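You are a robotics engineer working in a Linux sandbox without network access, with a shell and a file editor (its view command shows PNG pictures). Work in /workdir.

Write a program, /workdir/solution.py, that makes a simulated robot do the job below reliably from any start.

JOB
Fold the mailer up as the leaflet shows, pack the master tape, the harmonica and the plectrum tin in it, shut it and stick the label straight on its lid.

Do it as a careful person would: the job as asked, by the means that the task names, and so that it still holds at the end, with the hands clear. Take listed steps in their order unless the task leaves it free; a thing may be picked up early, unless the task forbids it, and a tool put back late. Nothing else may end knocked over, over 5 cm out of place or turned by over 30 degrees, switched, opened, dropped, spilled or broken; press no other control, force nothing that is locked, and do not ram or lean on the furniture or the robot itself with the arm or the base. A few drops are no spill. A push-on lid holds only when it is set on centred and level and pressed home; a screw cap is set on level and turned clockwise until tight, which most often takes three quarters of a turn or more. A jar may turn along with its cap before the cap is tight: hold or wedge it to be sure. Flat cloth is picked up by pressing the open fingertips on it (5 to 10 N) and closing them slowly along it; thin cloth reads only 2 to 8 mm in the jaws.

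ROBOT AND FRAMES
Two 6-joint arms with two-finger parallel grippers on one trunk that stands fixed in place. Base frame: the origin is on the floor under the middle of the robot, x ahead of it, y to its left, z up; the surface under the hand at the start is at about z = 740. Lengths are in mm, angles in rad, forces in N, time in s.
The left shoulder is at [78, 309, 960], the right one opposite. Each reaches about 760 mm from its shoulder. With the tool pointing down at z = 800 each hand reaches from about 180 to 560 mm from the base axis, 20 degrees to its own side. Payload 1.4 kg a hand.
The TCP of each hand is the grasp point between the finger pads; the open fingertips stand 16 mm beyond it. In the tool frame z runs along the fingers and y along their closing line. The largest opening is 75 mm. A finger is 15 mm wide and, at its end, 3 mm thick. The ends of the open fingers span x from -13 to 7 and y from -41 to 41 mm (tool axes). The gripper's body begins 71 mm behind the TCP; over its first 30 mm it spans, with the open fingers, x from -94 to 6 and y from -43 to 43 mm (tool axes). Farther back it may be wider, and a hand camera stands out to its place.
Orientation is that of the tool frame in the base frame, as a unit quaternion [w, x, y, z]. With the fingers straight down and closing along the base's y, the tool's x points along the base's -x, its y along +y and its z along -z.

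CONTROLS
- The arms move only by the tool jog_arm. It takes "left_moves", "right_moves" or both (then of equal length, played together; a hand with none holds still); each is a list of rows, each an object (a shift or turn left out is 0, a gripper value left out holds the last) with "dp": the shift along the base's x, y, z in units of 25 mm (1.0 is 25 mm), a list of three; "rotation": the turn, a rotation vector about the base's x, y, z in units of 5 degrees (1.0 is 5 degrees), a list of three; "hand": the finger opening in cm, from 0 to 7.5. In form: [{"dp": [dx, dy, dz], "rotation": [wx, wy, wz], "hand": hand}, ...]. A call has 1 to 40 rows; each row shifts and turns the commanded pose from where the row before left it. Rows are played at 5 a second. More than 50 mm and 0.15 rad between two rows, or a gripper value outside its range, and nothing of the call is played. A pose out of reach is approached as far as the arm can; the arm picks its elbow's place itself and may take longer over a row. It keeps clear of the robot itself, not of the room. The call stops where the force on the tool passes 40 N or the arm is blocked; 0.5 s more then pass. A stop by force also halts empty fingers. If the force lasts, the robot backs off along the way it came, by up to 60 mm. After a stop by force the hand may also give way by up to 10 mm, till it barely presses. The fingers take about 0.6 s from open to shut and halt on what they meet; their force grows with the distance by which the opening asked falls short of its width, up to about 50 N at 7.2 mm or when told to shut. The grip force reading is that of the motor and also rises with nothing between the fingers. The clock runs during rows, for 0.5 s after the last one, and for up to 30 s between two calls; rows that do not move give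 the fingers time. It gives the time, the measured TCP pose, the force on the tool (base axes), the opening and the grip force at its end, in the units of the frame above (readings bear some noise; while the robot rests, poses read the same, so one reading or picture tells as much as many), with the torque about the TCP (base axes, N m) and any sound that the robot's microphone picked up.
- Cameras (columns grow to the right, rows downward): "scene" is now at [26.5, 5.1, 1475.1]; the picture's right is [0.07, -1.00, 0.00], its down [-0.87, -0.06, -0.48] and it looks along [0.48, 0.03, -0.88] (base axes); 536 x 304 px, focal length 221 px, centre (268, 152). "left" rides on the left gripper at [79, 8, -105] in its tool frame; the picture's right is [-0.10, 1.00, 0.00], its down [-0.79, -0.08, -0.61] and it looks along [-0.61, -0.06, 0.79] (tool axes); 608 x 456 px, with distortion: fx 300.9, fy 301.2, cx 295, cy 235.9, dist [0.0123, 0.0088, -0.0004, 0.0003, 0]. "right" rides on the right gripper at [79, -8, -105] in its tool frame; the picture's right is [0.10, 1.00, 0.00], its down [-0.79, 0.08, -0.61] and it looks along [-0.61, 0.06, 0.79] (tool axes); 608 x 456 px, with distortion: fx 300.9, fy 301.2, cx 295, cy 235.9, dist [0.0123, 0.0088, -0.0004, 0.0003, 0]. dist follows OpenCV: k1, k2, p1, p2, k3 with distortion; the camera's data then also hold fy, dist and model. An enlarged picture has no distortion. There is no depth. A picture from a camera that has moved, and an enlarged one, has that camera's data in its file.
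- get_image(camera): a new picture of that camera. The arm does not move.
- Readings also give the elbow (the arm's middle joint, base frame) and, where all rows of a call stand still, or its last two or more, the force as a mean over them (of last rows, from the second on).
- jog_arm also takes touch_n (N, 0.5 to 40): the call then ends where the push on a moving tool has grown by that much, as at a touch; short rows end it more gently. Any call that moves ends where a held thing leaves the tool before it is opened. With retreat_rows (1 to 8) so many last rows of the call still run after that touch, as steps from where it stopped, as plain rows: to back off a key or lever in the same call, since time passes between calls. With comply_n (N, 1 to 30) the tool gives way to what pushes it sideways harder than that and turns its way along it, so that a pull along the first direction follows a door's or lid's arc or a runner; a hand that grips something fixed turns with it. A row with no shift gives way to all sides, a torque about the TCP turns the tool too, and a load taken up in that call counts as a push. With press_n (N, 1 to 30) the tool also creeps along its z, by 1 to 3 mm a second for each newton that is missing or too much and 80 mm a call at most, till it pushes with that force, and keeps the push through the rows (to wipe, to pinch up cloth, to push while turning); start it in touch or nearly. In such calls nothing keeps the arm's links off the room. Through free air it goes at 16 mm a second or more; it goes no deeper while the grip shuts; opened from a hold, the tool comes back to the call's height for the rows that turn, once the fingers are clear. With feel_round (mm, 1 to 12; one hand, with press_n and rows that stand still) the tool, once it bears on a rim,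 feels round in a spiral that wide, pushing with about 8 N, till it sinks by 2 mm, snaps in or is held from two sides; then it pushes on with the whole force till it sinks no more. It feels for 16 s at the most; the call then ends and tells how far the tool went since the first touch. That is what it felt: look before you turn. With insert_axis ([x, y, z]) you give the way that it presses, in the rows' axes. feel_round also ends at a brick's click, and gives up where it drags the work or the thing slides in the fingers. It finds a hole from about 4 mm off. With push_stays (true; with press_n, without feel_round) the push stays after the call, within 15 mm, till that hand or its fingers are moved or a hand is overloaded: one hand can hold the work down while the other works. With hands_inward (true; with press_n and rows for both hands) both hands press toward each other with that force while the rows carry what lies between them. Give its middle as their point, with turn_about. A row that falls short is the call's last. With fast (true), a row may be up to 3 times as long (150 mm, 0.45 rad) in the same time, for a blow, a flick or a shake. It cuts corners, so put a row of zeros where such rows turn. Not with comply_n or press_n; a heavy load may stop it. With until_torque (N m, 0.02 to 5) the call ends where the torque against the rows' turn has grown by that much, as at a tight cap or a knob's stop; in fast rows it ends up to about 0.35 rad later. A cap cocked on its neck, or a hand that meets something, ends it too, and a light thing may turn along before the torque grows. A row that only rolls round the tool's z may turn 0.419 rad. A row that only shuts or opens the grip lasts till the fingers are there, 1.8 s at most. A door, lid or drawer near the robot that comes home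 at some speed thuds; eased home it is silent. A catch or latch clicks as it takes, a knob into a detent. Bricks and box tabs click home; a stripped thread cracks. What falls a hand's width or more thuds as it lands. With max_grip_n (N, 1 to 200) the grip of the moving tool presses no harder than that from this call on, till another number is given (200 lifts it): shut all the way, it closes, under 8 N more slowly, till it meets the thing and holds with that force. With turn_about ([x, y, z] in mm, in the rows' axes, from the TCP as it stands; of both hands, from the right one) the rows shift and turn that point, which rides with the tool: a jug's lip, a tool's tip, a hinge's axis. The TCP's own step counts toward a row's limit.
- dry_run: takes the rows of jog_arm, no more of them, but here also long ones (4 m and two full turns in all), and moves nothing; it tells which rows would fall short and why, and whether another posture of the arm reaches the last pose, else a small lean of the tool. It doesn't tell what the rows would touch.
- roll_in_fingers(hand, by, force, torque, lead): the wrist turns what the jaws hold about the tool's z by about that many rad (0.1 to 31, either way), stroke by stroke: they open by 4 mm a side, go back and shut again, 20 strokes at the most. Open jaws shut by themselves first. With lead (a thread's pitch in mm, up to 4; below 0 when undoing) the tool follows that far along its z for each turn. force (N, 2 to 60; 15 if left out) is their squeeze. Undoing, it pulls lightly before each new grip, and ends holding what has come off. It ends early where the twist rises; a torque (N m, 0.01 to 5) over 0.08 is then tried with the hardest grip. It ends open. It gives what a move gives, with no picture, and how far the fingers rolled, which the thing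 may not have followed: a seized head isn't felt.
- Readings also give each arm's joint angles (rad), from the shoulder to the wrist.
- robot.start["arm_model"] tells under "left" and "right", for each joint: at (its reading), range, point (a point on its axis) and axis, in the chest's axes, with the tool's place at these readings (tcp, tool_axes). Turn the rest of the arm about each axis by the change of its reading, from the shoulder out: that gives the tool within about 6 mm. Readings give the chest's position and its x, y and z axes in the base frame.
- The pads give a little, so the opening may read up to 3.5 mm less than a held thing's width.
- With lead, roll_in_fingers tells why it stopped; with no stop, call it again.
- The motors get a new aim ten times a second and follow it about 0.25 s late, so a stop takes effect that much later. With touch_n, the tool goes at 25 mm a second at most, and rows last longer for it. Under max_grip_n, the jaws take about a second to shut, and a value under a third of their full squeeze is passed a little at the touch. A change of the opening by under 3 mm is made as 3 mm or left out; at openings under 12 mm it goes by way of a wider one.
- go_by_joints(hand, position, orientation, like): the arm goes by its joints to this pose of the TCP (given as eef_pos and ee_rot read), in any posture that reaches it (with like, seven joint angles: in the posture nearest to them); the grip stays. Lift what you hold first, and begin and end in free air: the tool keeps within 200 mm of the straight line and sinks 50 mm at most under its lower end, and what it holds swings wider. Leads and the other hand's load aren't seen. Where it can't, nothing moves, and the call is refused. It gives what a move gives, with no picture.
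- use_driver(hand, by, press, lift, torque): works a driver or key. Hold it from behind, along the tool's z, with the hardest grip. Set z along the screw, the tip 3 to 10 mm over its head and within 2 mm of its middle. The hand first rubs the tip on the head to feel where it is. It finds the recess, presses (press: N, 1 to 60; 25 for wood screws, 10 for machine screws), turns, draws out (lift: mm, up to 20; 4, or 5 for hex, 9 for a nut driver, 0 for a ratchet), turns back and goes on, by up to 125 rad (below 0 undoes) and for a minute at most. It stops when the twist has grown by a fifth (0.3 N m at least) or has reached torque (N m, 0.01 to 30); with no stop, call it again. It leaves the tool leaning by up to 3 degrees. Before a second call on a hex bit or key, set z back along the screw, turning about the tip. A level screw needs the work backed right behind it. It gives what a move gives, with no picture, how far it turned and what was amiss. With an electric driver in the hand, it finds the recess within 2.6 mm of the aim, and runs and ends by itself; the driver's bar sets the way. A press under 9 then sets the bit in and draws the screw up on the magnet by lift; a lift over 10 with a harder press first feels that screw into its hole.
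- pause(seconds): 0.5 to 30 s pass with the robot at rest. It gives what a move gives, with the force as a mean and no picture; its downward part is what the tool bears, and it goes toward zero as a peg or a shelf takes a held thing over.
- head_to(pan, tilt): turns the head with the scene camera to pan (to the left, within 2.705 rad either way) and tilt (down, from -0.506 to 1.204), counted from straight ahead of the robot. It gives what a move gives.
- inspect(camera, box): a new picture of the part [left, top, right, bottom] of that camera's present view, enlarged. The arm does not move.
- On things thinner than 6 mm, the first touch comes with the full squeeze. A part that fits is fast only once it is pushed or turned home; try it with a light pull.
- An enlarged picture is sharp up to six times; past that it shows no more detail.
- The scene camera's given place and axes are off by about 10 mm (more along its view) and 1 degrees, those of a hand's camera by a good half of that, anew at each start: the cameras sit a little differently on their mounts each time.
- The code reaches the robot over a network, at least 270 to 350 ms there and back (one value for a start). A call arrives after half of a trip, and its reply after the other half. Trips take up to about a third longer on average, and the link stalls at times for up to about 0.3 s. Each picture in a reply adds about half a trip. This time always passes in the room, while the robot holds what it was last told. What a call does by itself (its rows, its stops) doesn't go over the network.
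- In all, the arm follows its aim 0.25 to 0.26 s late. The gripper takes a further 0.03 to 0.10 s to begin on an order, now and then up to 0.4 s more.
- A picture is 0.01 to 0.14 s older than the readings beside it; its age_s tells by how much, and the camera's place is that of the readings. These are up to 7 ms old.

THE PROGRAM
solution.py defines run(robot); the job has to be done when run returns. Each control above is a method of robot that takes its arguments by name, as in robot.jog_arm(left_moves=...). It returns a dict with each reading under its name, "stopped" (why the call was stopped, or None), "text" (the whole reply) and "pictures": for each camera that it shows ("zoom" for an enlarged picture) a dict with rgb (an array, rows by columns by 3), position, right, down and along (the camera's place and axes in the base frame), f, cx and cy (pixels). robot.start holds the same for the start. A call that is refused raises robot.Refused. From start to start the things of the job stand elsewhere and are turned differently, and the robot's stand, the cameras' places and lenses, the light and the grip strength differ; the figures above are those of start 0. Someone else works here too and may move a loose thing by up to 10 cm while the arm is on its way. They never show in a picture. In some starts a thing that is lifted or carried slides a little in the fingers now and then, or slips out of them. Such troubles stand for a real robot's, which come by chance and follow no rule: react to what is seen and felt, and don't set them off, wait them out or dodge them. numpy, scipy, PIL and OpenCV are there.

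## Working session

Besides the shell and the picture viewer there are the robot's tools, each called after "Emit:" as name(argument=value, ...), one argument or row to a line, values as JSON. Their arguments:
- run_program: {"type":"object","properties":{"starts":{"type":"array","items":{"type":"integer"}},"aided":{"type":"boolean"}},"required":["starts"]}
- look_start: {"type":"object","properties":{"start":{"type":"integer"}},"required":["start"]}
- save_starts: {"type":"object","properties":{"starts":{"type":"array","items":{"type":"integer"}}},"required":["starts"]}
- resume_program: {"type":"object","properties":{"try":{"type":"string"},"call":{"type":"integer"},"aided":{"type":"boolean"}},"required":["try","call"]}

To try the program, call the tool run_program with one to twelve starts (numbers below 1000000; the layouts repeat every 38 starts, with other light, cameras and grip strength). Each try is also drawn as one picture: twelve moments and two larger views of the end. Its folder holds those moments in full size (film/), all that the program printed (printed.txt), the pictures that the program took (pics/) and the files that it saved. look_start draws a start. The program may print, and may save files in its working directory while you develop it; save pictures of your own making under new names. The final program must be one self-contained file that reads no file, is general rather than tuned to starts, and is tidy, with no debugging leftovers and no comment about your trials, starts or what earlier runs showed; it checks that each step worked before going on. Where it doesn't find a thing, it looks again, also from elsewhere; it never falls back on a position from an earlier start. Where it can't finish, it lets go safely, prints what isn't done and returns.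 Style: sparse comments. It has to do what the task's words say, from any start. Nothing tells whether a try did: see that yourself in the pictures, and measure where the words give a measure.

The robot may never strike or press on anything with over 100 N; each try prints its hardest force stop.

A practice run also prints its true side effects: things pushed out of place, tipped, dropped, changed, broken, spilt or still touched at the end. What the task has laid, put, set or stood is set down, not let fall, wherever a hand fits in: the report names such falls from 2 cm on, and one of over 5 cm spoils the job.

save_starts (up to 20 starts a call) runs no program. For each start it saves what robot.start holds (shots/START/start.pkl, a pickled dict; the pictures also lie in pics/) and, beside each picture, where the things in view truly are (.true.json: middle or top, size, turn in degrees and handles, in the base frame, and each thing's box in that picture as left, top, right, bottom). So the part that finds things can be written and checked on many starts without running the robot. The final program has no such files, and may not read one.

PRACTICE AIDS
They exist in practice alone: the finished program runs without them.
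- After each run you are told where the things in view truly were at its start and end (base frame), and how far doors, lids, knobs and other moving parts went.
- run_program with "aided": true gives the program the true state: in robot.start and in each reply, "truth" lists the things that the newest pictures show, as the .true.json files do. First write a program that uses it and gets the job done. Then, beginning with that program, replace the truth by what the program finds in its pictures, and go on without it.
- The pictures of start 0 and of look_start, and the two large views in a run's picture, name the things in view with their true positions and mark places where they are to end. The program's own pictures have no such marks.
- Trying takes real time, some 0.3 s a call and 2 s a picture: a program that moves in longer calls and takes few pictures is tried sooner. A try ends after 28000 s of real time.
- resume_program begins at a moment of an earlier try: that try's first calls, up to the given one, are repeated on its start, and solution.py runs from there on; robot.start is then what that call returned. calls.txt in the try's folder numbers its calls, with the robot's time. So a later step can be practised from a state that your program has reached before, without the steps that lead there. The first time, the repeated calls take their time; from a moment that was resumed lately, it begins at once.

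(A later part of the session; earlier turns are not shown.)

Emit:
run_program(
  starts=[242,190,191,192,193,196,202,203,205,207,211,182],
  aided=false,
)

```text
start 242: the program ran to its end; ended at 1102 s after 489 calls; force stops 0; side effects: none; picture: runs/097_start242/film.png
truly, at the start (base frame, mm): mailer middle [368.0, 138.0, 741.0], turned -98.0 degrees; master tape middle [443.0, -218.0, 752.0], turned 114.0 degrees; mailer inside top [372.0, 137.0, 743.0], turned -98.0 degrees; harmonica middle [353.0, -252.0, 753.0], turned 107.0 degrees; plectrum tin middle [272.0, -283.0, 752.0], turned 117.0 degrees; label middle [389.0, 487.0, 815.0], turned -117.0 degrees; mailer left front ear middle [293.0, 254.0, 741.0], turned to -0.0 degrees (shut 90.0, open 0.0); mailer left outer wall middle [384.0, 256.0, 741.0], turned to -0.0 degrees (shut 90.0, open 0.0); purple post tray middle [360.0, -249.0, 746.0], turned 111.0 degrees; mailer front wall middle [277.0, 150.0, 741.0], turned to 0.0 degrees (shut 90.0, open 0.0); mailer left wall top middle [390.0, 294.0, 741.0], turned to 0.0 degrees (shut 90.0, open 0.0); mailer right inner wall middle [342.0, -57.0, 741.0], turned to 0.0 degrees (shut 90.0, open 0.0); mailer left inner wall middle [395.0, 332.0, 741.0], turned to 0.0 degrees (shut 90.0, open 0.0); mailer left back ear middle [472.0, 229.0, 741.0], turned to 0.0 degrees (shut 90.0, open 0.0); mailer right wall top middle [347.0, -19.0, 741.0], turned to 0.0 degrees (shut 90.0, open 0.0); mailer back wall middle [460.0, 125.0, 741.0], turned to -0.0 degrees (shut 90.0, open 0.0)
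truly, at the end (base frame, mm): mailer middle [421.0, -33.0, 741.0], turned -88.0 degrees; label middle [423.0, -55.0, 812.0], turned -88.0 degrees; purple post tray middle [361.0, -251.0, 746.0], turned 112.0 degrees; mailer right wall top middle [423.0, -113.0, 813.0], turned to 77.1 degrees (shut 90.0, open 0.0); mailer right front ear middle [392.0, -114.0, 776.0], turned to 89.9 degrees (shut 90.0, open 0.0); mailer right outer wall middle [424.0, -116.0, 777.0], turned to 89.8 degrees (shut 90.0, open 0.0); mailer right inner wall middle [423.0, -109.0, 779.0], turned to 102.2 degrees (shut 90.0, open 0.0); mailer right lid wing middle [425.0, -100.0, 784.0], turned to 100.1 degrees (shut 90.0, open 0.0); label feeder middle [423.0, 470.0, 777.0], turned -117.0 degrees; mailer front wall middle [364.0, -35.0, 777.0], turned to 89.4 degrees (shut 90.0, open 0.0); mailer tuck flap middle [367.0, -35.0, 776.0], turned to 88.2 degrees (shut 90.0, open 0.0); mailer left wall top middle [418.0, 47.0, 813.0], turned to 80.7 degrees (shut 90.0, open 0.0); mailer lid middle [421.0, -33.0, 810.0], turned to 91.4 degrees (shut 90.0, open 0.0); mailer left front ear middle [386.0, 46.0, 776.0], turned to 89.5 degrees (shut 90.0, open 0.0); mailer left outer wall middle [418.0, 50.0, 777.0], turned to 89.7 degrees (shut 90.0, open 0.0); mailer left inner wall middle [418.0, 43.0, 779.0], turned to 98.6 degrees (shut 90.0, open 0.0)
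truly, parts that move: mailer left front ear turns from 90 (shut) to 0 (open) degrees: -0 at the start, -14.7 to 166 on the way, 89.5 at the end; mailer left outer wall turns from 90 (shut) to 0 (open) degrees: -0 at the start, -0.1 to 90 on the way, 89.7 at the end; mailer front wall turns from 90 (shut) to 0 (open) degrees: 0 at the start, 0 to 142.2 on the way, 89.4 at the end; mailer left wall top turns from 90 (shut) to 0 (open) degrees: 0 at the start, -0.1 to 90.7 on the way, 80.7 at the end; mailer right inner wall turns from 90 (shut) to 0 (open) degrees: 0 at the start, 0 to 112.5 on the way, 102.2 at the end; mailer left inner wall turns from 90 (shut) to 0 (open) degrees: 0 at the start, 0 to 112.2 on the way, 98.6 at the end; mailer left back ear turns from 90 (shut) to 0 (open) degrees: 0 at the start, -11 to 149.9 on the way, 89.5 at the end; mailer right wall top turns from 90 (shut) to 0 (open) degrees: 0 at the start, 0 to 79.7 on the way, 77.1 at the end
The mailer is folded, packed, shut and labelled.

start 190: the program ran to its end; ended at 1065 s after 495 calls; force stops 0; side effects: none; picture: runs/097_start190/film.png
truly, at the start (base frame, mm): mailer middle [412.0, 32.0, 741.0], turned -125.0 degrees; master tape middle [385.0, -328.0, 752.0], turned -75.0 degrees; mailer inside top [415.0, 30.0, 743.0], turned -125.0 degrees; harmonica middle [478.0, -308.0, 753.0], turned -82.0 degrees; plectrum tin middle [563.0, -289.0, 752.0], turned -72.0 degrees; label middle [466.0, 350.0, 815.0], turned -84.0 degrees; mailer front wall middle [337.0, 85.0, 741.0], turned to 0.0 degrees (shut 90.0, open 0.0); mailer left front ear middle [398.0, 171.0, 741.0], turned to -0.0 degrees (shut 90.0, open 0.0); mailer right front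 ear middle [278.0, -2.0, 741.0], turned to -0.0 degrees (shut 90.0, open 0.0); mailer left outer wall middle [480.0, 130.0, 741.0], turned to -0.0 degrees (shut 90.0, open 0.0); mailer right outer wall middle [344.0, -65.0, 741.0], turned to -0.0 degrees (shut 90.0, open 0.0); mailer left wall top middle [502.0, 162.0, 741.0], turned to 0.0 degrees (shut 90.0, open 0.0); mailer right wall top middle [322.0, -97.0, 741.0], turned to 0.0 degrees (shut 90.0, open 0.0); mailer left inner wall middle [524.0, 194.0, 741.0], turned to 0.0 degrees (shut 90.0, open 0.0); mailer back wall middle [488.0, -20.0, 741.0], turned to -0.0 degrees (shut 90.0, open 0.0); mailer left back ear middle [547.0, 67.0, 741.0], turned to 0.0 degrees (shut 90.0, open 0.0)
truly, at the end (base frame, mm): mailer middle [402.0, -55.0, 741.0], turned -92.0 degrees; label middle [403.0, -76.0, 812.0], turned -92.0 degrees; mailer right wall top middle [400.0, -135.0, 813.0], turned to 79.2 degrees (shut 90.0, open 0.0); mailer right front ear middle [369.0, -134.0, 776.0], turned to 89.8 degrees (shut 90.0, open 0.0); mailer right outer wall middle [400.0, -138.0, 777.0], turned to 89.7 degrees (shut 90.0, open 0.0); mailer right inner wall middle [400.0, -131.0, 779.0], turned to 100.1 degrees (shut 90.0, open 0.0); mailer right lid wing middle [402.0, -123.0, 784.0], turned to 99.1 degrees (shut 90.0, open 0.0); purple post tray middle [469.0, -315.0, 746.0], turned -78.0 degrees; mailer lid middle [403.0, -55.0, 810.0], turned to 91.5 degrees (shut 90.0, open 0.0); mailer front wall middle [346.0, -53.0, 777.0], turned to 89.4 degrees (shut 90.0, open 0.0); mailer tuck flap middle [349.0, -53.0, 776.0], turned to 88.2 degrees (shut 90.0, open 0.0); label feeder middle [504.0, 354.0, 777.0], turned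 -84.0 degrees; mailer left wall top middle [405.0, 25.0, 813.0], turned to 81.8 degrees (shut 90.0, open 0.0); mailer left front ear middle [373.0, 26.0, 776.0], turned to 89.5 degrees (shut 90.0, open 0.0); mailer left outer wall middle [405.0, 29.0, 777.0], turned to 89.7 degrees (shut 90.0, open 0.0); mailer left inner wall middle [404.0, 22.0, 779.0], turned to 97.6 degrees (shut 90.0, open 0.0)
truly, parts that move: mailer front wall turns from 90 (shut) to 0 (open) degrees: 0 at the start, 0 to 140 on the way, 89.4 at the end; mailer left front ear turns from 90 (shut) to 0 (open) degrees: -0 at the start, -10.2 to 171 on the way, 89.5 at the end; mailer right front ear turns from 90 (shut) to 0 (open) degrees: -0 at the start, -10.2 to 166 on the way, 89.8 at the end; mailer left outer wall turns from 90 (shut) to 0 (open) degrees: -0 at the start, -0 to 89.9 on the way, 89.7 at the end; mailer right outer wall turns from 90 (shut) to 0 (open) degrees: -0 at the start, -0 to 90.3 on the way, 89.7 at the end; mailer left wall top turns from 90 (shut) to 0 (open) degrees: 0 at the start, 0 to 96.6 on the way, 81.8 at the end; mailer right wall top turns from 90 (shut) to 0 (open) degrees: 0 at the start, -0.1 to 80.7 on the way, 79.2 at the end; mailer left inner wall turns from 90 (shut) to 0 (open) degrees: 0 at the start, 0 to 107.6 on the way, 97.6 at the end
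Trouble: stopped in row 7 (right hand): the held thing left the tool; the commanded pose is now the measured one
The mailer is folded, packed, shut and labelled.

start 191: the program ran to its end; ended at 959 s after 450 calls; force stops 0; side effects: none; picture: runs/097_start191/film.png
truly, at the start (base frame, mm): mailer middle [523.0, 64.0, 741.0], turned 143.0 degrees; master tape middle [421.0, -339.0, 752.0], turned -113.0 degrees; mailer inside top [521.0, 61.0, 743.0], turned 143.0 degrees; harmonica middle [507.0, -382.0, 753.0], turned -121.0 degrees; plectrum tin middle [585.0, -420.0, 752.0], turned -110.0 degrees; label middle [532.0, 345.0, 815.0], turned -90.0 degrees; mailer tuck flap middle [361.0, -151.0, 741.0], turned to -0.0 degrees (shut 90.0, open 0.0); mailer lid middle [413.0, -82.0, 741.0], turned to -0.0 degrees (shut 90.0, open 0.0); mailer left lid wing middle [492.0, -141.0, 741.0], turned to 0.0 degrees (shut 90.0, open 0.0); mailer right lid wing middle [335.0, -22.0, 741.0], turned to 0.0 degrees (shut 90.0, open 0.0); mailer back wall middle [468.0, -10.0, 741.0], turned to -0.0 degrees (shut 90.0, open 0.0); purple post tray middle [500.0, -378.0, 746.0], turned -116.0 degrees; mailer left back ear middle [552.0, -72.0, 741.0], turned to 0.0 degrees (shut 90.0, open 0.0); mailer right inner wall middle [366.0, 182.0, 741.0], turned to 0.0 degrees (shut 90.0, open 0.0); mailer right back ear middle [384.0, 55.0, 741.0], turned to 0.0 degrees (shut 90.0, open 0.0); label feeder middle [570.0, 345.0, 777.0], turned -90.0 degrees
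truly, at the end (base frame, mm): mailer middle [406.0, -66.0, 741.0], turned -94.0 degrees; label middle [404.0, -91.0, 812.0], turned -95.0 degrees; mailer right wall top middle [401.0, -146.0, 813.0], turned to 79.8 degrees (shut 90.0, open 0.0); mailer right front ear middle [369.0, -143.0, 776.0], turned to 89.7 degrees (shut 90.0, open 0.0); mailer right outer wall middle [400.0, -149.0, 777.0], turned to 89.7 degrees (shut 90.0, open 0.0); mailer right inner wall middle [401.0, -142.0, 779.0], turned to 99.6 degrees (shut 90.0, open 0.0); mailer right lid wing middle [403.0, -133.0, 784.0], turned to 100.1 degrees (shut 90.0, open 0.0); mailer lid middle [407.0, -66.0, 810.0], turned to 91.4 degrees (shut 90.0, open 0.0); mailer front wall middle [350.0, -62.0, 777.0], turned to 89.3 degrees (shut 90.0, open 0.0); mailer tuck flap middle [353.0, -62.0, 776.0], turned to 88.2 degrees (shut 90.0, open 0.0); purple post tray middle [482.0, -374.0, 746.0], turned -116.0 degrees; mailer left wall top middle [412.0, 14.0, 813.0], turned to 83.4 degrees (shut 90.0, open 0.0); mailer left front ear middle [380.0, 16.0, 776.0], turned to 89.5 degrees (shut 90.0, open 0.0); mailer back wall middle [462.0, -70.0, 777.0], turned to 91.0 degrees (shut 90.0, open 0.0); mailer left outer wall middle [412.0, 17.0, 777.0], turned to 89.6 degrees (shut 90.0, open 0.0); mailer left inner wall middle [412.0, 10.0, 778.0], turned to 96.0 degrees (shut 90.0, open 0.0)
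truly, parts that move: mailer tuck flap turns from 90 (shut) to 0 (open) degrees: -0 at the start, -1.2 to 113 on the way, 88.2 at the end; mailer lid turns from 90 (shut) to 0 (open) degrees: -0 at the start, -8.5 to 91.4 on the way, 91.4 at the end; mailer left lid wing turns from 90 (shut) to 0 (open) degrees: 0 at the start, -0.2 to 165.8 on the way, 96.3 at the end; mailer right lid wing turns from 90 (shut) to 0 (open) degrees: 0 at the start, 0 to 172 on the way, 100.1 at the end; mailer back wall turns from 90 (shut) to 0 (open) degrees: -0 at the start, -0 to 141.5 on the way, 91 at the end; mailer left back ear turns from 90 (shut) to 0 (open) degrees: 0 at the start, -13.4 to 162.4 on the way, 89.5 at the end; mailer right inner wall turns from 90 (shut) to 0 (open) degrees: 0 at the start, 0 to 107.9 on the way, 99.6 at the end; mailer right back ear turns from 90 (shut) to 0 (open) degrees: 0 at the start, -13.4 to 158.7 on the way, 89.5 at the end
The mailer is folded, packed, shut and labelled.

start 192: the program ran to its end; ended at 1023 s after 469 calls; force stops 0; side effects: none; picture: runs/097_start192/film.png
truly, at the start (base frame, mm): mailer middle [410.0, 28.0, 741.0], turned -125.0 degrees; master tape middle [493.0, -308.0, 752.0], turned 83.0 degrees; mailer inside top [414.0, 26.0, 743.0], turned -125.0 degrees; harmonica middle [398.0, -292.0, 753.0], turned 76.0 degrees; plectrum tin middle [313.0, -277.0, 752.0], turned 86.0 degrees; label middle [425.0, 464.0, 815.0], turned -97.0 degrees; mailer right inner wall middle [298.0, -132.0, 741.0], turned to 0.0 degrees (shut 90.0, open 0.0); mailer front wall middle [335.0, 81.0, 741.0], turned to 0.0 degrees (shut 90.0, open 0.0); mailer right wall top middle [320.0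, -101.0, 741.0], turned to 0.0 degrees (shut 90.0, open 0.0); mailer right outer wall middle [342.0, -69.0, 741.0], turned to -0.0 degrees (shut 90.0, open 0.0); mailer left front ear middle [397.0, 167.0, 741.0], turned to -0.0 degrees (shut 90.0, open 0.0); mailer right front ear middle [276.0, -6.0, 741.0], turned to -0.0 degrees (shut 90.0, open 0.0); mailer right back ear middle [424.0, -110.0, 741.0], turned to 0.0 degrees (shut 90.0, open 0.0); mailer left outer wall middle [479.0, 126.0, 741.0], turned to -0.0 degrees (shut 90.0, open 0.0); purple post tray middle [406.0, -293.0, 746.0], turned 80.0 degrees; mailer left wall top middle [501.0, 158.0, 741.0], turned to 0.0 degrees (shut 90.0, open 0.0)
truly, at the end (base frame, mm): mailer middle [417.0, -59.0, 741.0], turned -92.0 degrees; label middle [418.0, -80.0, 812.0], turned -92.0 degrees; mailer right wall top middle [414.0, -139.0, 813.0], turned to 80.2 degrees (shut 90.0, open 0.0); mailer right front ear middle [382.0, -137.0, 776.0], turned to 89.9 degrees (shut 90.0, open 0.0); purple post tray middle [406.0, -293.0, 746.0], turned 80.0 degrees; mailer right outer wall middle [414.0, -142.0, 777.0], turned to 89.7 degrees (shut 90.0, open 0.0); mailer right inner wall middle [414.0, -135.0, 779.0], turned to 99.1 degrees (shut 90.0, open 0.0); mailer right lid wing middle [416.0, -126.0, 784.0], turned to 100.2 degrees (shut 90.0, open 0.0); mailer front wall middle [360.0, -57.0, 777.0], turned to 89.4 degrees (shut 90.0, open 0.0); mailer lid middle [417.0, -59.0, 810.0], turned to 91.5 degrees (shut 90.0, open 0.0); mailer tuck flap middle [363.0, -57.0, 776.0], turned to 88.1 degrees (shut 90.0, open 0.0); label feeder middle [463.0, 459.0, 777.0], turned -97.0 degrees; mailer left wall top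 middle [419.0, 21.0, 813.0], turned to 82.9 degrees (shut 90.0, open 0.0); mailer left front ear middle [388.0, 23.0, 776.0], turned to 89.5 degrees (shut 90.0, open 0.0); mailer back wall middle [472.0, -61.0, 777.0], turned to 90.9 degrees (shut 90.0, open 0.0); mailer left outer wall middle [420.0, 25.0, 777.0], turned to 89.7 degrees (shut 90.0, open 0.0)
truly, parts that move: mailer right inner wall turns from 90 (shut) to 0 (open) degrees: 0 at the start, 0 to 118.9 on the way, 99.1 at the end; mailer front wall turns from 90 (shut) to 0 (open) degrees: 0 at the start, 0 to 142.9 on the way, 89.4 at the end; mailer right wall top turns from 90 (shut) to 0 (open) degrees: 0 at the start, 0 to 81.7 on the way, 80.2 at the end; mailer right outer wall turns from 90 (shut) to 0 (open) degrees: -0 at the start, -0 to 90.3 on the way, 89.7 at the end; mailer left front ear turns from 90 (shut) to 0 (open) degrees: -0 at the start, -17.7 to 171.2 on the way, 89.5 at the end; mailer right front ear turns from 90 (shut) to 0 (open) degrees: -0 at the start, -17.7 to 168.3 on the way, 89.9 at the end; mailer right back ear turns from 90 (shut) to 0 (open) degrees: 0 at the start, -11.6 to 154.9 on the way, 89.5 at the end; mailer left outer wall turns from 90 (shut) to 0 (open) degrees: -0 at the start, -0 to 89.9 on the way, 89.7 at the end
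The mailer is folded, packed, shut and labelled.

start 193: the program ran to its end; ended at 1142 s after 513 calls; force stops 0; side effects: none; picture: runs/097_start193/film.png
truly, at the start (base frame, mm): mailer middle [357.0, 145.0, 741.0], turned -119.0 degrees; master tape middle [324.0, -187.0, 752.0], turned -171.0 degrees; mailer inside top [360.0, 143.0, 743.0], turned -119.0 degrees; harmonica middle [335.0, -283.0, 753.0], turned -178.0 degrees; plectrum tin middle [344.0, -369.0, 752.0], turned -168.0 degrees; label middle [421.0, 443.0, 815.0], turned -91.0 degrees; purple post tray middle [334.0, -275.0, 746.0], turned -174.0 degrees; mailer front wall middle [277.0, 190.0, 741.0], turned to 0.0 degrees (shut 90.0, open 0.0); mailer right front ear middle [226.0, 98.0, 741.0], turned to -0.0 degrees (shut 90.0, open 0.0); mailer right outer wall middle [298.0, 41.0, 741.0], turned to -0.0 degrees (shut 90.0, open 0.0); mailer right inner wall middle [261.0, -26.0, 741.0], turned to 0.0 degrees (shut 90.0, open 0.0); mailer left front ear middle [330.0, 281.0, 741.0], turned to -0.0 degrees (shut 90.0, open 0.0); mailer right lid wing middle [467.0, -31.0, 741.0], turned to 0.0 degrees (shut 90.0, open 0.0); mailer right back ear middle [384.0, 9.0, 741.0], turned to 0.0 degrees (shut 90.0, open 0.0); mailer left outer wall middle [415.0, 248.0, 741.0], turned to -0.0 degrees (shut 90.0, open 0.0); mailer right wall top middle [279.0, 7.0, 741.0], turned to 0.0 degrees (shut 90.0, open 0.0)
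truly, at the end (base frame, mm): mailer middle [419.0, -15.0, 741.0], turned -99.0 degrees; label middle [415.0, -34.0, 812.0], turned -99.0 degrees; purple post tray middle [344.0, -275.0, 746.0], turned -175.0 degrees; mailer right wall top middle [407.0, -94.0, 813.0], turned to 78.6 degrees (shut 90.0, open 0.0); mailer right front ear middle [376.0, -90.0, 776.0], turned to 89.5 degrees (shut 90.0, open 0.0); mailer right outer wall middle [407.0, -98.0, 777.0], turned to 89.7 degrees (shut 90.0, open 0.0); mailer right inner wall middle [408.0, -91.0, 779.0], turned to 100.7 degrees (shut 90.0, open 0.0); mailer right lid wing middle [411.0, -83.0, 784.0], turned to 98.1 degrees (shut 90.0, open 0.0); mailer left wall top middle [432.0, 64.0, 813.0], turned to 82.4 degrees (shut 90.0, open 0.0); mailer left front ear middle [400.0, 69.0, 776.0], turned to 89.5 degrees (shut 90.0, open 0.0); label feeder middle [459.0, 442.0, 777.0], turned -91.0 degrees; mailer left outer wall middle [432.0, 67.0, 777.0], turned to 89.7 degrees (shut 90.0, open 0.0); mailer left inner wall middle [431.0, 60.0, 778.0], turned to 96.9 degrees (shut 90.0, open 0.0); mailer left lid wing middle [432.0, 53.0, 784.0], turned to 96.9 degrees (shut 90.0, open 0.0); mailer lid middle [420.0, -15.0, 810.0], turned to 91.4 degrees (shut 90.0, open 0.0); mailer front wall middle [363.0, -7.0, 777.0], turned to 89.4 degrees (shut 90.0, open 0.0)
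truly, parts that move: mailer front wall turns from 90 (shut) to 0 (open) degrees: 0 at the start, 0 to 135.8 on the way, 89.4 at the end; mailer right front ear turns from 90 (shut) to 0 (open) degrees: -0 at the start, -2.5 to 159.1 on the way, 89.5 at the end; mailer right outer wall turns from 90 (shut) to 0 (open) degrees: -0 at the start, -0 to 90.3 on the way, 89.7 at the end; mailer right inner wall turns from 90 (shut) to 0 (open) degrees: 0 at the start, 0 to 116.3 on the way, 100.7 at the end; mailer left front ear turns from 90 (shut) to 0 (open) degrees: -0 at the start, -2.5 to 166.3 on the way, 89.5 at the end; mailer right lid wing turns from 90 (shut) to 0 (open) degrees: 0 at the start, 0 to 169 on the way, 98.1 at the end; mailer right back ear turns from 90 (shut) to 0 (open) degrees: 0 at the start, -12.3 to 149.8 on the way, 89.5 at the end; mailer left outer wall turns from 90 (shut) to 0 (open) degrees: -0 at the start, -0 to 90 on the way, 89.7 at the end
Trouble: the right hand missed the rim of the tray
The mailer is folded, packed, shut and labelled.

start 196: the program ran to its end; ended at 1042 s after 489 calls; force stops 0; side effects: none; picture: runs/097_start196/film.png
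truly, at the start (base frame, mm): mailer middle [339.0, -64.0, 741.0], turned -92.0 degrees; master tape middle [446.0, -345.0, 752.0], turned 130.0 degrees; mailer inside top [343.0, -64.0, 743.0], turned -92.0 degrees; harmonica middle [370.0, -403.0, 753.0], turned 123.0 degrees; plectrum tin middle [300.0, -455.0, 752.0], turned 133.0 degrees; label middle [417.0, 378.0, 815.0], turned -96.0 degrees; mailer left front ear middle [252.0, 44.0, 741.0], turned to -0.0 degrees (shut 90.0, open 0.0); mailer left outer wall middle [343.0, 55.0, 741.0], turned to -0.0 degrees (shut 90.0, open 0.0); mailer left wall top middle [344.0, 94.0, 741.0], turned to 0.0 degrees (shut 90.0, open 0.0); mailer front wall middle [247.0, -61.0, 741.0], turned to 0.0 degrees (shut 90.0, open 0.0); mailer left inner wall middle [345.0, 132.0, 741.0], turned to 0.0 degrees (shut 90.0, open 0.0); mailer left back ear middle [433.0, 38.0, 741.0], turned to 0.0 degrees (shut 90.0, open 0.0); mailer back wall middle [431.0, -67.0, 741.0], turned to -0.0 degrees (shut 90.0, open 0.0); mailer right inner wall middle [332.0, -260.0, 741.0], turned to 0.0 degrees (shut 90.0, open 0.0); mailer right wall top middle [334.0, -222.0, 741.0], turned to 0.0 degrees (shut 90.0, open 0.0); mailer right outer wall middle [335.0, -183.0, 741.0], turned to -0.0 degrees (shut 90.0, open 0.0)
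truly, at the end (base frame, mm): mailer middle [393.0, -64.0, 741.0], turned -92.0 degrees; label middle [394.0, -85.0, 812.0], turned -93.0 degrees; mailer right wall top middle [390.0, -144.0, 813.0], turned to 78.7 degrees (shut 90.0, open 0.0); mailer right front ear middle [358.0, -143.0, 776.0], turned to 89.5 degrees (shut 90.0, open 0.0); mailer right outer wall middle [390.0, -148.0, 777.0], turned to 89.7 degrees (shut 90.0, open 0.0); mailer right inner wall middle [390.0, -141.0, 779.0], turned to 100.6 degrees (shut 90.0, open 0.0); mailer right lid wing middle [392.0, -133.0, 784.0], turned to 97.8 degrees (shut 90.0, open 0.0); purple post tray middle [377.0, -400.0, 746.0], turned 127.0 degrees; label feeder middle [455.0, 375.0, 777.0], turned -96.0 degrees; mailer lid middle [394.0, -64.0, 810.0], turned to 91.5 degrees (shut 90.0, open 0.0); mailer front wall middle [337.0, -62.0, 777.0], turned to 89.4 degrees (shut 90.0, open 0.0); mailer tuck flap middle [340.0, -62.0, 776.0], turned to 88.2 degrees (shut 90.0, open 0.0); mailer left wall top middle [397.0, 16.0, 813.0], turned to 81.5 degrees (shut 90.0, open 0.0); mailer left front ear middle [365.0, 17.0, 776.0], turned to 89.6 degrees (shut 90.0, open 0.0); mailer back wall middle [449.0, -67.0, 777.0], turned to 90.9 degrees (shut 90.0, open 0.0); mailer left outer wall middle [397.0, 19.0, 777.0], turned to 89.7 degrees (shut 90.0, open 0.0)
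truly, parts that move: mailer left front ear turns from 90 (shut) to 0 (open) degrees: -0 at the start, -2.7 to 162.2 on the way, 89.6 at the end; mailer left outer wall turns from 90 (shut) to 0 (open) degrees: -0 at the start, -0 to 90 on the way, 89.7 at the end; mailer left wall top turns from 90 (shut) to 0 (open) degrees: 0 at the start, -0.1 to 93.6 on the way, 81.5 at the end; mailer front wall turns from 90 (shut) to 0 (open) degrees: 0 at the start, 0 to 136 on the way, 89.4 at the end; mailer left inner wall turns from 90 (shut) to 0 (open) degrees: 0 at the start, 0 to 110.1 on the way, 97.9 at the end; mailer left back ear turns from 90 (shut) to 0 (open) degrees: 0 at the start, -8.2 to 156.5 on the way, 89.5 at the end; mailer back wall turns from 90 (shut) to 0 (open) degrees: -0 at the start, -0 to 139.1 on the way, 90.9 at the end; mailer right inner wall turns from 90 (shut) to 0 (open) degrees: 0 at the start, 0 to 111 on the way, 100.6 at the end
The mailer is folded, packed, shut and labelled.

start 202: the program ran to its end; ended at 1048 s after 486 calls; force stops 0; side effects: none; picture: runs/097_start202/film.png
truly, at the start (base frame, mm): mailer middle [462.0, 104.0, 741.0], turned -113.0 degrees; master tape middle [720.0, -288.0, 752.0], turned 102.0 degrees; mailer inside top [465.0, 102.0, 743.0], turned -113.0 degrees; harmonica middle [625.0, -304.0, 753.0], turned 95.0 degrees; plectrum tin middle [539.0, -318.0, 752.0], turned 105.0 degrees; label middle [593.0, 405.0, 815.0], turned -56.0 degrees; mailer left front ear middle [418.0, 236.0, 741.0], turned to -0.0 degrees (shut 90.0, open 0.0); mailer left inner wall middle [537.0, 285.0, 741.0], turned to 0.0 degrees (shut 90.0, open 0.0); mailer left wall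 top middle [522.0, 250.0, 741.0], turned to 0.0 degrees (shut 90.0, open 0.0); mailer front wall middle [377.0, 139.0, 741.0], turned to 0.0 degrees (shut 90.0, open 0.0); mailer left outer wall middle [507.0, 214.0, 741.0], turned to -0.0 degrees (shut 90.0, open 0.0); label feeder middle [625.0, 427.0, 777.0], turned -56.0 degrees
truly, at the end (base frame, mm): mailer middle [387.0, -57.0, 741.0], turned -92.0 degrees; label middle [389.0, -78.0, 812.0], turned -92.0 degrees; mailer right wall top middle [384.0, -137.0, 813.0], turned to 77.4 degrees (shut 90.0, open 0.0); mailer right front ear middle [353.0, -136.0, 776.0], turned to 89.7 degrees (shut 90.0, open 0.0); mailer right outer wall middle [384.0, -141.0, 777.0], turned to 89.7 degrees (shut 90.0, open 0.0); mailer right inner wall middle [385.0, -134.0, 779.0], turned to 101.9 degrees (shut 90.0, open 0.0); mailer right lid wing middle [387.0, -126.0, 784.0], turned to 98.3 degrees (shut 90.0, open 0.0); mailer lid middle [388.0, -57.0, 810.0], turned to 91.5 degrees (shut 90.0, open 0.0); mailer front wall middle [331.0, -55.0, 777.0], turned to 89.4 degrees (shut 90.0, open 0.0); mailer tuck flap middle [334.0, -55.0, 776.0], turned to 88.2 degrees (shut 90.0, open 0.0); mailer left wall top middle [390.0, 23.0, 813.0], turned to 82.6 degrees (shut 90.0, open 0.0); mailer left front ear middle [359.0, 24.0, 776.0], turned to 89.5 degrees (shut 90.0, open 0.0); mailer back wall middle [443.0, -59.0, 777.0], turned to 91.0 degrees (shut 90.0, open 0.0); mailer left outer wall middle [390.0, 26.0, 777.0], turned to 89.7 degrees (shut 90.0, open 0.0); mailer left inner wall middle [390.0, 19.0, 778.0], turned to 96.8 degrees (shut 90.0, open 0.0); mailer left lid wing middle [392.0, 11.0, 784.0], turned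 to 96.9 degrees (shut 90.0, open 0.0)
truly, parts that move: mailer left front ear turns from 90 (shut) to 0 (open) degrees: -0 at the start, -1.2 to 165.6 on the way, 89.5 at the end; mailer left inner wall turns from 90 (shut) to 0 (open) degrees: 0 at the start, 0 to 110.3 on the way, 96.8 at the end; mailer left wall top turns from 90 (shut) to 0 (open) degrees: 0 at the start, -0.2 to 97.9 on the way, 82.6 at the end; mailer front wall turns from 90 (shut) to 0 (open) degrees: 0 at the start, 0 to 135 on the way, 89.4 at the end; mailer left outer wall turns from 90 (shut) to 0 (open) degrees: -0 at the start, -0 to 90 on the way, 89.7 at the end; mailer right front ear turns from 90 (shut) to 0 (open) degrees: -0 at the start, -1.2 to 163.7 on the way, 89.7 at the end; mailer right outer wall turns from 90 (shut) to 0 (open) degrees: -0 at the start, -0.8 to 90.4 on the way, 89.7 at the end; mailer back wall turns from 90 (shut) to 0 (open) degrees: -0 at the start, -0.1 to 140.9 on the way, 91 at the end
The mailer is folded, packed, shut and labelled.

start 203: the program ran to its end; ended at 1232 s after 542 calls; force stops 0; side effects: none; picture: runs/097_start203/film.png
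truly, at the start (base frame, mm): mailer middle [419.0, -112.0, 741.0], turned -36.0 degrees; master tape middle [541.0, -391.0, 752.0], turned 90.0 degrees; mailer inside top [421.0, -108.0, 743.0], turned -36.0 degrees; harmonica middle [445.0, -386.0, 753.0], turned 83.0 degrees; plectrum tin middle [358.0, -380.0, 752.0], turned 93.0 degrees; label middle [425.0, 289.0, 815.0], turned -84.0 degrees; label feeder middle [462.0, 293.0, 777.0], turned -84.0 degrees; mailer front wall middle [365.0, -185.0, 741.0], turned to 0.0 degrees (shut 90.0, open 0.0); mailer right front ear middle [450.0, -247.0, 741.0], turned to -0.0 degrees (shut 90.0, open 0.0); purple post tray middle [453.0, -386.0, 746.0], turned 87.0 degrees; mailer left front ear middle [281.0, -122.0, 741.0], turned to -0.0 degrees (shut 90.0, open 0.0); mailer right outer wall middle [515.0, -182.0, 741.0], turned to -0.0 degrees (shut 90.0, open 0.0); mailer left outer wall middle [323.0, -41.0, 741.0], turned to -0.0 degrees (shut 90.0, open 0.0); mailer left lid wing middle [447.0, 93.0, 741.0], turned to 0.0 degrees (shut 90.0, open 0.0); mailer right wall top middle [546.0, -205.0, 741.0], turned to 0.0 degrees (shut 90.0, open 0.0); mailer left wall top middle [292.0, -18.0, 741.0], turned to 0.0 degrees (shut 90.0, open 0.0)
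truly, at the end (base frame, mm): mailer middle [404.0, -70.0, 741.0], turned -92.0 degrees; label middle [402.0, -93.0, 812.0], turned -92.0 degrees; mailer right wall top middle [401.0, -151.0, 813.0], turned to 79.0 degrees (shut 90.0, open 0.0); mailer right front ear middle [369.0, -149.0, 776.0], turned to 90.0 degrees (shut 90.0, open 0.0); mailer right outer wall middle [401.0, -154.0, 777.0], turned to 89.7 degrees (shut 90.0, open 0.0); mailer right inner wall middle [401.0, -147.0, 779.0], turned to 100.3 degrees (shut 90.0, open 0.0); mailer right lid wing middle [403.0, -138.0, 784.0], turned to 100.4 degrees (shut 90.0, open 0.0); label feeder middle [462.0, 293.0, 777.0], turned -84.0 degrees; mailer lid middle [404.0, -70.0, 810.0], turned to 91.5 degrees (shut 90.0, open 0.0); mailer front wall middle [347.0, -69.0, 777.0], turned to 89.4 degrees (shut 90.0, open 0.0); mailer tuck flap middle [350.0, -69.0, 776.0], turned to 88.2 degrees (shut 90.0, open 0.0); purple post tray middle [453.0, -386.0, 746.0], turned 87.0 degrees; mailer back wall middle [460.0, -72.0, 777.0], turned to 90.9 degrees (shut 90.0, open 0.0); mailer left wall top middle [406.0, 10.0, 813.0], turned to 82.0 degrees (shut 90.0, open 0.0); mailer left front ear middle [375.0, 11.0, 776.0], turned to 89.5 degrees (shut 90.0, open 0.0); mailer left lid wing middle [408.0, -2.0, 784.0], turned to 98.4 degrees (shut 90.0, open 0.0)
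truly, parts that move: mailer front wall turns from 90 (shut) to 0 (open) degrees: 0 at the start, 0 to 137.5 on the way, 89.4 at the end; mailer right front ear turns from 90 (shut) to 0 (open) degrees: -0 at the start, -5.1 to 163.5 on the way, 90 at the end; mailer left front ear turns from 90 (shut) to 0 (open) degrees: -0 at the start, -5.1 to 167.9 on the way, 89.5 at the end; mailer right outer wall turns from 90 (shut) to 0 (open) degrees: -0 at the start, -0 to 90.3 on the way, 89.7 at the end; mailer left outer wall turns from 90 (shut) to 0 (open) degrees: -0 at the start, -0.1 to 90 on the way, 89.7 at the end; mailer left lid wing turns from 90 (shut) to 0 (open) degrees: 0 at the start, -1.2 to 169 on the way, 98.4 at the end; mailer right wall top turns from 90 (shut) to 0 (open) degrees: 0 at the start, -0.3 to 80.3 on the way, 79 at the end; mailer left wall top turns from 90 (shut) to 0 (open) degrees: 0 at the start, -0.1 to 96.8 on the way, 82 at the end
The mailer is folded, packed, shut and labelled.

start 205: the program ran to its end; ended at 1193 s after 537 calls; force stops 1, the hardest at 40 N; side effects: none; picture: runs/097_start205/film.png
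truly, at the start (base frame, mm): mailer middle [398.0, 4.0, 741.0], turned -56.0 degrees; master tape middle [578.0, -448.0, 752.0], turned 90.0 degrees; mailer inside top [402.0, 6.0, 743.0], turned -56.0 degrees; harmonica middle [482.0, -443.0, 753.0], turned 83.0 degrees; plectrum tin middle [395.0, -439.0, 752.0], turned 93.0 degrees; label middle [469.0, 290.0, 815.0], turned -68.0 degrees; label feeder middle [504.0, 305.0, 777.0], turned -68.0 degrees; mailer left inner wall middle [290.0, 168.0, 741.0], turned to 0.0 degrees (shut 90.0, open 0.0); mailer left wall top middle [311.0, 136.0, 741.0], turned to 0.0 degrees (shut 90.0, open 0.0); mailer left back ear middle [416.0, 142.0, 741.0], turned to 0.0 degrees (shut 90.0, open 0.0); purple post tray middle [490.0, -444.0, 746.0], turned 87.0 degrees; mailer left lid wing middle [496.0, 187.0, 741.0], turned to 0.0 degrees (shut 90.0, open 0.0); mailer left outer wall middle [332.0, 103.0, 741.0], turned to -0.0 degrees (shut 90.0, open 0.0); mailer left front ear middle [265.0, 42.0, 741.0], turned to -0.0 degrees (shut 90.0, open 0.0); mailer back wall middle [475.0, 55.0, 741.0], turned to -0.0 degrees (shut 90.0, open 0.0); mailer lid middle [550.0, 105.0, 741.0], turned to -0.0 degrees (shut 90.0, open 0.0)
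truly, at the end (base frame, mm): mailer middle [416.0, -72.0, 741.0], turned -92.0 degrees; label middle [419.0, -94.0, 812.0], turned -92.0 degrees; mailer right wall top middle [413.0, -152.0, 813.0], turned to 77.8 degrees (shut 90.0, open 0.0); mailer right front ear middle [382.0, -151.0, 776.0], turned to 89.7 degrees (shut 90.0, open 0.0); mailer right outer wall middle [413.0, -156.0, 777.0], turned to 89.7 degrees (shut 90.0, open 0.0); mailer right inner wall middle [414.0, -149.0, 779.0], turned to 101.5 degrees (shut 90.0, open 0.0); mailer right lid wing middle [416.0, -140.0, 784.0], turned to 100.4 degrees (shut 90.0, open 0.0); mailer front wall middle [359.0, -70.0, 777.0], turned to 89.3 degrees (shut 90.0, open 0.0); mailer lid middle [416.0, -72.0, 810.0], turned to 91.4 degrees (shut 90.0, open 0.0); label feeder middle [504.0, 305.0, 777.0], turned -68.0 degrees; mailer tuck flap middle [362.0, -70.0, 776.0], turned to 88.2 degrees (shut 90.0, open 0.0); mailer left wall top middle [419.0, 8.0, 813.0], turned to 81.8 degrees (shut 90.0, open 0.0); mailer left front ear middle [387.0, 9.0, 776.0], turned to 89.5 degrees (shut 90.0, open 0.0); mailer back wall middle [472.0, -74.0, 777.0], turned to 91.0 degrees (shut 90.0, open 0.0); mailer left outer wall middle [419.0, 11.0, 777.0], turned to 89.7 degrees (shut 90.0, open 0.0); purple post tray middle [490.0, -444.0, 746.0], turned 87.0 degrees
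truly, parts that move: mailer left inner wall turns from 90 (shut) to 0 (open) degrees: 0 at the start, -0.1 to 104.2 on the way, 97.6 at the end; mailer left wall top turns from 90 (shut) to 0 (open) degrees: 0 at the start, 0 to 91.6 on the way, 81.8 at the end; mailer left back ear turns from 90 (shut) to 0 (open) degrees: 0 at the start, -10.2 to 172 on the way, 89.5 at the end; mailer left lid wing turns from 90 (shut) to 0 (open) degrees: 0 at the start, -0.3 to 165.8 on the way, 96.5 at the end; mailer left outer wall turns from 90 (shut) to 0 (open) degrees: -0 at the start, -0 to 90.2 on the way, 89.7 at the end; mailer left front ear turns from 90 (shut) to 0 (open) degrees: -0 at the start, -4 to 169.9 on the way, 89.5 at the end; mailer back wall turns from 90 (shut) to 0 (open) degrees: -0 at the start, -0 to 140 on the way, 91 at the end; mailer lid turns from 90 (shut) to 0 (open) degrees: -0 at the start, -7.7 to 91.4 on the way, 91.4 at the end
Trouble: stopped in row 19 (right hand): the force on the tool passed its limit at 40 N (the readings are from after the stop); the commanded pose is now the measured one
The mailer is folded, packed, shut and labelled.

start 207: the program ran to its end; ended at 1163 s after 527 calls; force stops 0; side effects: none; picture: runs/097_start207/film.png
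truly, at the start (base frame, mm): mailer middle [429.0, 98.0, 741.0], turned -106.0 degrees; master tape middle [383.0, -261.0, 752.0], turned -99.0 degrees; mailer inside top [432.0, 97.0, 743.0], turned -106.0 degrees; harmonica middle [477.0, -280.0, 753.0], turned -106.0 degrees; plectrum tin middle [562.0, -297.0, 752.0], turned -96.0 degrees; label middle [484.0, 392.0, 815.0], turned -95.0 degrees; mailer front wall middle [340.0, 123.0, 741.0], turned to 0.0 degrees (shut 90.0, open 0.0); mailer left front ear middle [370.0, 224.0, 741.0], turned to -0.0 degrees (shut 90.0, open 0.0); mailer right inner wall middle [374.0, -91.0, 741.0], turned to 0.0 degrees (shut 90.0, open 0.0); mailer right front ear middle [312.0, 22.0, 741.0], turned to -0.0 degrees (shut 90.0, open 0.0); mailer right wall top middle [385.0, -54.0, 741.0], turned to 0.0 degrees (shut 90.0, open 0.0); purple post tray middle [469.0, -278.0, 746.0], turned -102.0 degrees; mailer left outer wall middle [461.0, 212.0, 741.0], turned to -0.0 degrees (shut 90.0, open 0.0); mailer right outer wall middle [396.0, -17.0, 741.0], turned to -0.0 degrees (shut 90.0, open 0.0); mailer left wall top middle [472.0, 249.0, 741.0], turned to 0.0 degrees (shut 90.0, open 0.0); mailer back wall middle [517.0, 72.0, 741.0], turned to -0.0 degrees (shut 90.0, open 0.0)
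truly, at the end (base frame, mm): mailer middle [394.0, -59.0, 741.0], turned -92.0 degrees; label middle [396.0, -80.0, 812.0], turned -92.0 degrees; mailer right wall top middle [391.0, -140.0, 813.0], turned to 77.7 degrees (shut 90.0, open 0.0); mailer right front ear middle [360.0, -138.0, 776.0], turned to 89.5 degrees (shut 90.0, open 0.0); mailer right outer wall middle [391.0, -143.0, 777.0], turned to 89.7 degrees (shut 90.0, open 0.0); mailer right inner wall middle [391.0, -136.0, 779.0], turned to 101.5 degrees (shut 90.0, open 0.0); mailer right lid wing middle [393.0, -128.0, 784.0], turned to 97.6 degrees (shut 90.0, open 0.0); purple post tray middle [464.0, -288.0, 746.0], turned -103.0 degrees; mailer lid middle [395.0, -59.0, 810.0], turned to 91.4 degrees (shut 90.0, open 0.0); mailer front wall middle [338.0, -57.0, 777.0], turned to 89.4 degrees (shut 90.0, open 0.0); mailer tuck flap middle [341.0, -57.0, 776.0], turned to 88.2 degrees (shut 90.0, open 0.0); mailer left wall top middle [398.0, 21.0, 813.0], turned to 86.6 degrees (shut 90.0, open 0.0); mailer left front ear middle [366.0, 22.0, 776.0], turned to 89.5 degrees (shut 90.0, open 0.0); mailer back wall middle [450.0, -62.0, 777.0], turned to 91.0 degrees (shut 90.0, open 0.0); label feeder middle [522.0, 388.0, 777.0], turned -95.0 degrees; mailer left outer wall middle [398.0, 24.0, 777.0], turned to 89.6 degrees (shut 90.0, open 0.0)
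truly, parts that move: mailer front wall turns from 90 (shut) to 0 (open) degrees: 0 at the start, 0 to 142.7 on the way, 89.4 at the end; mailer left front ear turns from 90 (shut) to 0 (open) degrees: -0 at the start, -16.9 to 166.6 on the way, 89.5 at the end; mailer right inner wall turns from 90 (shut) to 0 (open) degrees: 0 at the start, 0 to 116 on the way, 101.5 at the end; mailer right front ear turns from 90 (shut) to 0 (open) degrees: -0 at the start, -16.9 to 172 on the way, 89.5 at the end; mailer right wall top turns from 90 (shut) to 0 (open) degrees: 0 at the start, -0.1 to 79.7 on the way, 77.7 at the end; mailer left outer wall turns from 90 (shut) to 0 (open) degrees: -0 at the start, -0 to 90.3 on the way, 89.6 at the end; mailer right outer wall turns from 90 (shut) to 0 (open) degrees: -0 at the start, -0 to 90.4 on the way, 89.7 at the end; mailer left wall top turns from 90 (shut) to 0 (open) degrees: 0 at the start, 0 to 98.2 on the way, 86.6 at the end
The mailer is folded, packed, shut and labelled.

start 211: the program ran to its end; ended at 1019 s after 478 calls; force stops 0; side effects: none; picture: runs/097_start211/film.png
truly, at the start (base frame, mm): mailer middle [402.0, -11.0, 741.0], turned -102.0 degrees; master tape middle [550.0, -368.0, 752.0], turned 83.0 degrees; mailer inside top [406.0, -12.0, 743.0], turned -102.0 degrees; harmonica middle [455.0, -352.0, 753.0], turned 76.0 degrees; plectrum tin middle [369.0, -336.0, 752.0], turned 86.0 degrees; label middle [439.0, 334.0, 815.0], turned -97.0 degrees; label feeder middle [476.0, 329.0, 777.0], turned -97.0 degrees; mailer right inner wall middle [362.0, -203.0, 741.0], turned to 0.0 degrees (shut 90.0, open 0.0); mailer right wall top middle [370.0, -165.0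, 741.0], turned to 0.0 degrees (shut 90.0, open 0.0); mailer right outer wall middle [378.0, -127.0, 741.0], turned to -0.0 degrees (shut 90.0, open 0.0); mailer right front ear middle [292.0, -95.0, 741.0], turned to -0.0 degrees (shut 90.0, open 0.0); purple post tray middle [463.0, -353.0, 746.0], turned 80.0 degrees; mailer right back ear middle [470.0, -132.0, 741.0], turned to 0.0 degrees (shut 90.0, open 0.0); mailer left inner wall middle [443.0, 181.0, 741.0], turned to 0.0 degrees (shut 90.0, open 0.0); mailer left wall top middle [435.0, 144.0, 741.0], turned to 0.0 degrees (shut 90.0, open 0.0); mailer left front ear middle [335.0, 111.0, 741.0], turned to -0.0 degrees (shut 90.0, open 0.0)
truly, at the end (base frame, mm): mailer middle [414.0, -80.0, 741.0], turned -92.0 degrees; label middle [414.0, -102.0, 812.0], turned -93.0 degrees; mailer right wall top middle [411.0, -160.0, 813.0], turned to 80.7 degrees (shut 90.0, open 0.0); mailer right front ear middle [379.0, -158.0, 776.0], turned to 89.8 degrees (shut 90.0, open 0.0); mailer right outer wall middle [411.0, -163.0, 777.0], turned to 89.7 degrees (shut 90.0, open 0.0); mailer right inner wall middle [411.0, -156.0, 779.0], turned to 98.7 degrees (shut 90.0, open 0.0); mailer right lid wing middle [413.0, -147.0, 784.0], turned to 100.1 degrees (shut 90.0, open 0.0); label feeder middle [476.0, 329.0, 777.0], turned -97.0 degrees; mailer lid middle [415.0, -80.0, 810.0], turned to 91.5 degrees (shut 90.0, open 0.0); mailer front wall middle [357.0, -77.0, 777.0], turned to 89.4 degrees (shut 90.0, open 0.0); mailer tuck flap middle [360.0, -77.0, 776.0], turned to 88.2 degrees (shut 90.0, open 0.0); purple post tray middle [463.0, -353.0, 746.0], turned 80.0 degrees; mailer back wall middle [470.0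, -82.0, 777.0], turned to 91.0 degrees (shut 90.0, open 0.0); mailer left wall top middle [418.0, 0.0, 813.0], turned to 81.8 degrees (shut 90.0, open 0.0); mailer left lid wing middle [419.0, -12.0, 784.0], turned to 98.2 degrees (shut 90.0, open 0.0); mailer left front ear middle [386.0, 2.0, 776.0], turned to 89.5 degrees (shut 90.0, open 0.0)
truly, parts that move: mailer right inner wall turns from 90 (shut) to 0 (open) degrees: 0 at the start, 0 to 107.4 on the way, 98.7 at the end; mailer right wall top turns from 90 (shut) to 0 (open) degrees: 0 at the start, 0 to 81.2 on the way, 80.7 at the end; mailer right outer wall turns from 90 (shut) to 0 (open) degrees: -0 at the start, -0 to 90.4 on the way, 89.7 at the end; mailer right front ear turns from 90 (shut) to 0 (open) degrees: -0 at the start, -0 to 160.8 on the way, 89.8 at the end; mailer right back ear turns from 90 (shut) to 0 (open) degrees: 0 at the start, -11.7 to 164.8 on the way, 89.9 at the end; mailer left inner wall turns from 90 (shut) to 0 (open) degrees: 0 at the start, 0 to 109.9 on the way, 97.7 at the end; mailer left wall top turns from 90 (shut) to 0 (open) degrees: 0 at the start, 0 to 97.6 on the way, 81.8 at the end; mailer left front ear turns from 90 (shut) to 0 (open) degrees: -0 at the start, -0 to 168.1 on the way, 89.5 at the end
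The mailer is folded, packed, shut and labelled.

start 182: the program ran to its end; ended at 1228 s after 542 calls; force stops 0; side effects: none; picture: runs/097_start182/film.png
truly, at the start (base frame, mm): mailer middle [325.0, 42.0, 741.0], turned -77.0 degrees; master tape middle [462.0, -276.0, 752.0], turned 115.0 degrees; mailer inside top [329.0, 43.0, 743.0], turned -77.0 degrees; harmonica middle [373.0, -312.0, 753.0], turned 108.0 degrees; plectrum tin middle [293.0, -345.0, 752.0], turned 118.0 degrees; label middle [396.0, 359.0, 815.0], turned -120.0 degrees; mailer front wall middle [236.0, 21.0, 741.0], turned to 0.0 degrees (shut 90.0, open 0.0); mailer left front ear middle [213.0, 123.0, 741.0], turned to -0.0 degrees (shut 90.0, open 0.0); mailer left outer wall middle [298.0, 158.0, 741.0], turned to -0.0 degrees (shut 90.0, open 0.0); mailer left wall top middle [289.0, 195.0, 741.0], turned to 0.0 degrees (shut 90.0, open 0.0); mailer back wall middle [415.0, 63.0, 741.0], turned to -0.0 degrees (shut 90.0, open 0.0); mailer left back ear middle [389.0, 165.0, 741.0], turned to 0.0 degrees (shut 90.0, open 0.0); mailer right front ear middle [261.0, -81.0, 741.0], turned to -0.0 degrees (shut 90.0, open 0.0); mailer left inner wall middle [280.0, 233.0, 741.0], turned to 0.0 degrees (shut 90.0, open 0.0); mailer right outer wall middle [352.0, -74.0, 741.0], turned to -0.0 degrees (shut 90.0, open 0.0); mailer right back ear middle [437.0, -40.0, 741.0], turned to 0.0 degrees (shut 90.0, open 0.0)
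truly, at the end (base frame, mm): mailer middle [399.0, -22.0, 741.0], turned -92.0 degrees; label middle [402.0, -43.0, 812.0], turned -92.0 degrees; purple post tray middle [380.0, -315.0, 746.0], turned 113.0 degrees; label feeder middle [429.0, 341.0, 777.0], turned -120.0 degrees; mailer right wall top middle [396.0, -102.0, 813.0], turned to 80.1 degrees (shut 90.0, open 0.0); mailer right outer wall middle [396.0, -106.0, 777.0], turned to 89.7 degrees (shut 90.0, open 0.0); mailer right inner wall middle [396.0, -98.0, 779.0], turned to 99.3 degrees (shut 90.0, open 0.0); mailer right lid wing middle [398.0, -91.0, 784.0], turned to 97.7 degrees (shut 90.0, open 0.0); mailer left wall top middle [401.0, 58.0, 813.0], turned to 81.4 degrees (shut 90.0, open 0.0); mailer left front ear middle [370.0, 59.0, 776.0], turned to 89.5 degrees (shut 90.0, open 0.0); mailer left outer wall middle [401.0, 61.0, 777.0], turned to 89.7 degrees (shut 90.0, open 0.0); mailer left inner wall middle [401.0, 54.0, 779.0], turned to 98.0 degrees (shut 90.0, open 0.0); mailer left lid wing middle [403.0, 46.0, 784.0], turned to 97.4 degrees (shut 90.0, open 0.0); mailer lid middle [399.0, -22.0, 810.0], turned to 91.5 degrees (shut 90.0, open 0.0); mailer front wall middle [342.0, -20.0, 777.0], turned to 89.4 degrees (shut 90.0, open 0.0); mailer tuck flap middle [345.0, -20.0, 776.0], turned to 88.1 degrees (shut 90.0, open 0.0)
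truly, parts that move: mailer front wall turns from 90 (shut) to 0 (open) degrees: 0 at the start, 0 to 140.4 on the way, 89.4 at the end; mailer left front ear turns from 90 (shut) to 0 (open) degrees: -0 at the start, -11.1 to 166.7 on the way, 89.5 at the end; mailer left outer wall turns from 90 (shut) to 0 (open) degrees: -0 at the start, -0 to 90 on the way, 89.7 at the end; mailer left wall top turns from 90 (shut) to 0 (open) degrees: 0 at the start, -0.1 to 94.2 on the way, 81.4 at the end; mailer back wall turns from 90 (shut) to 0 (open) degrees: -0 at the start, -0 to 142.2 on the way, 90.9 at the end; mailer left back ear turns from 90 (shut) to 0 (open) degrees: 0 at the start, -14.7 to 165.3 on the way, 89.5 at the end; mailer right front ear turns from 90 (shut) to 0 (open) degrees: -0 at the start, -11.1 to 167.2 on the way, 89.9 at the end; mailer left inner wall turns from 90 (shut) to 0 (open) degrees: 0 at the start, -0.1 to 111.5 on the way, 98 at the end
The mailer is folded, packed, shut and labelled.
```

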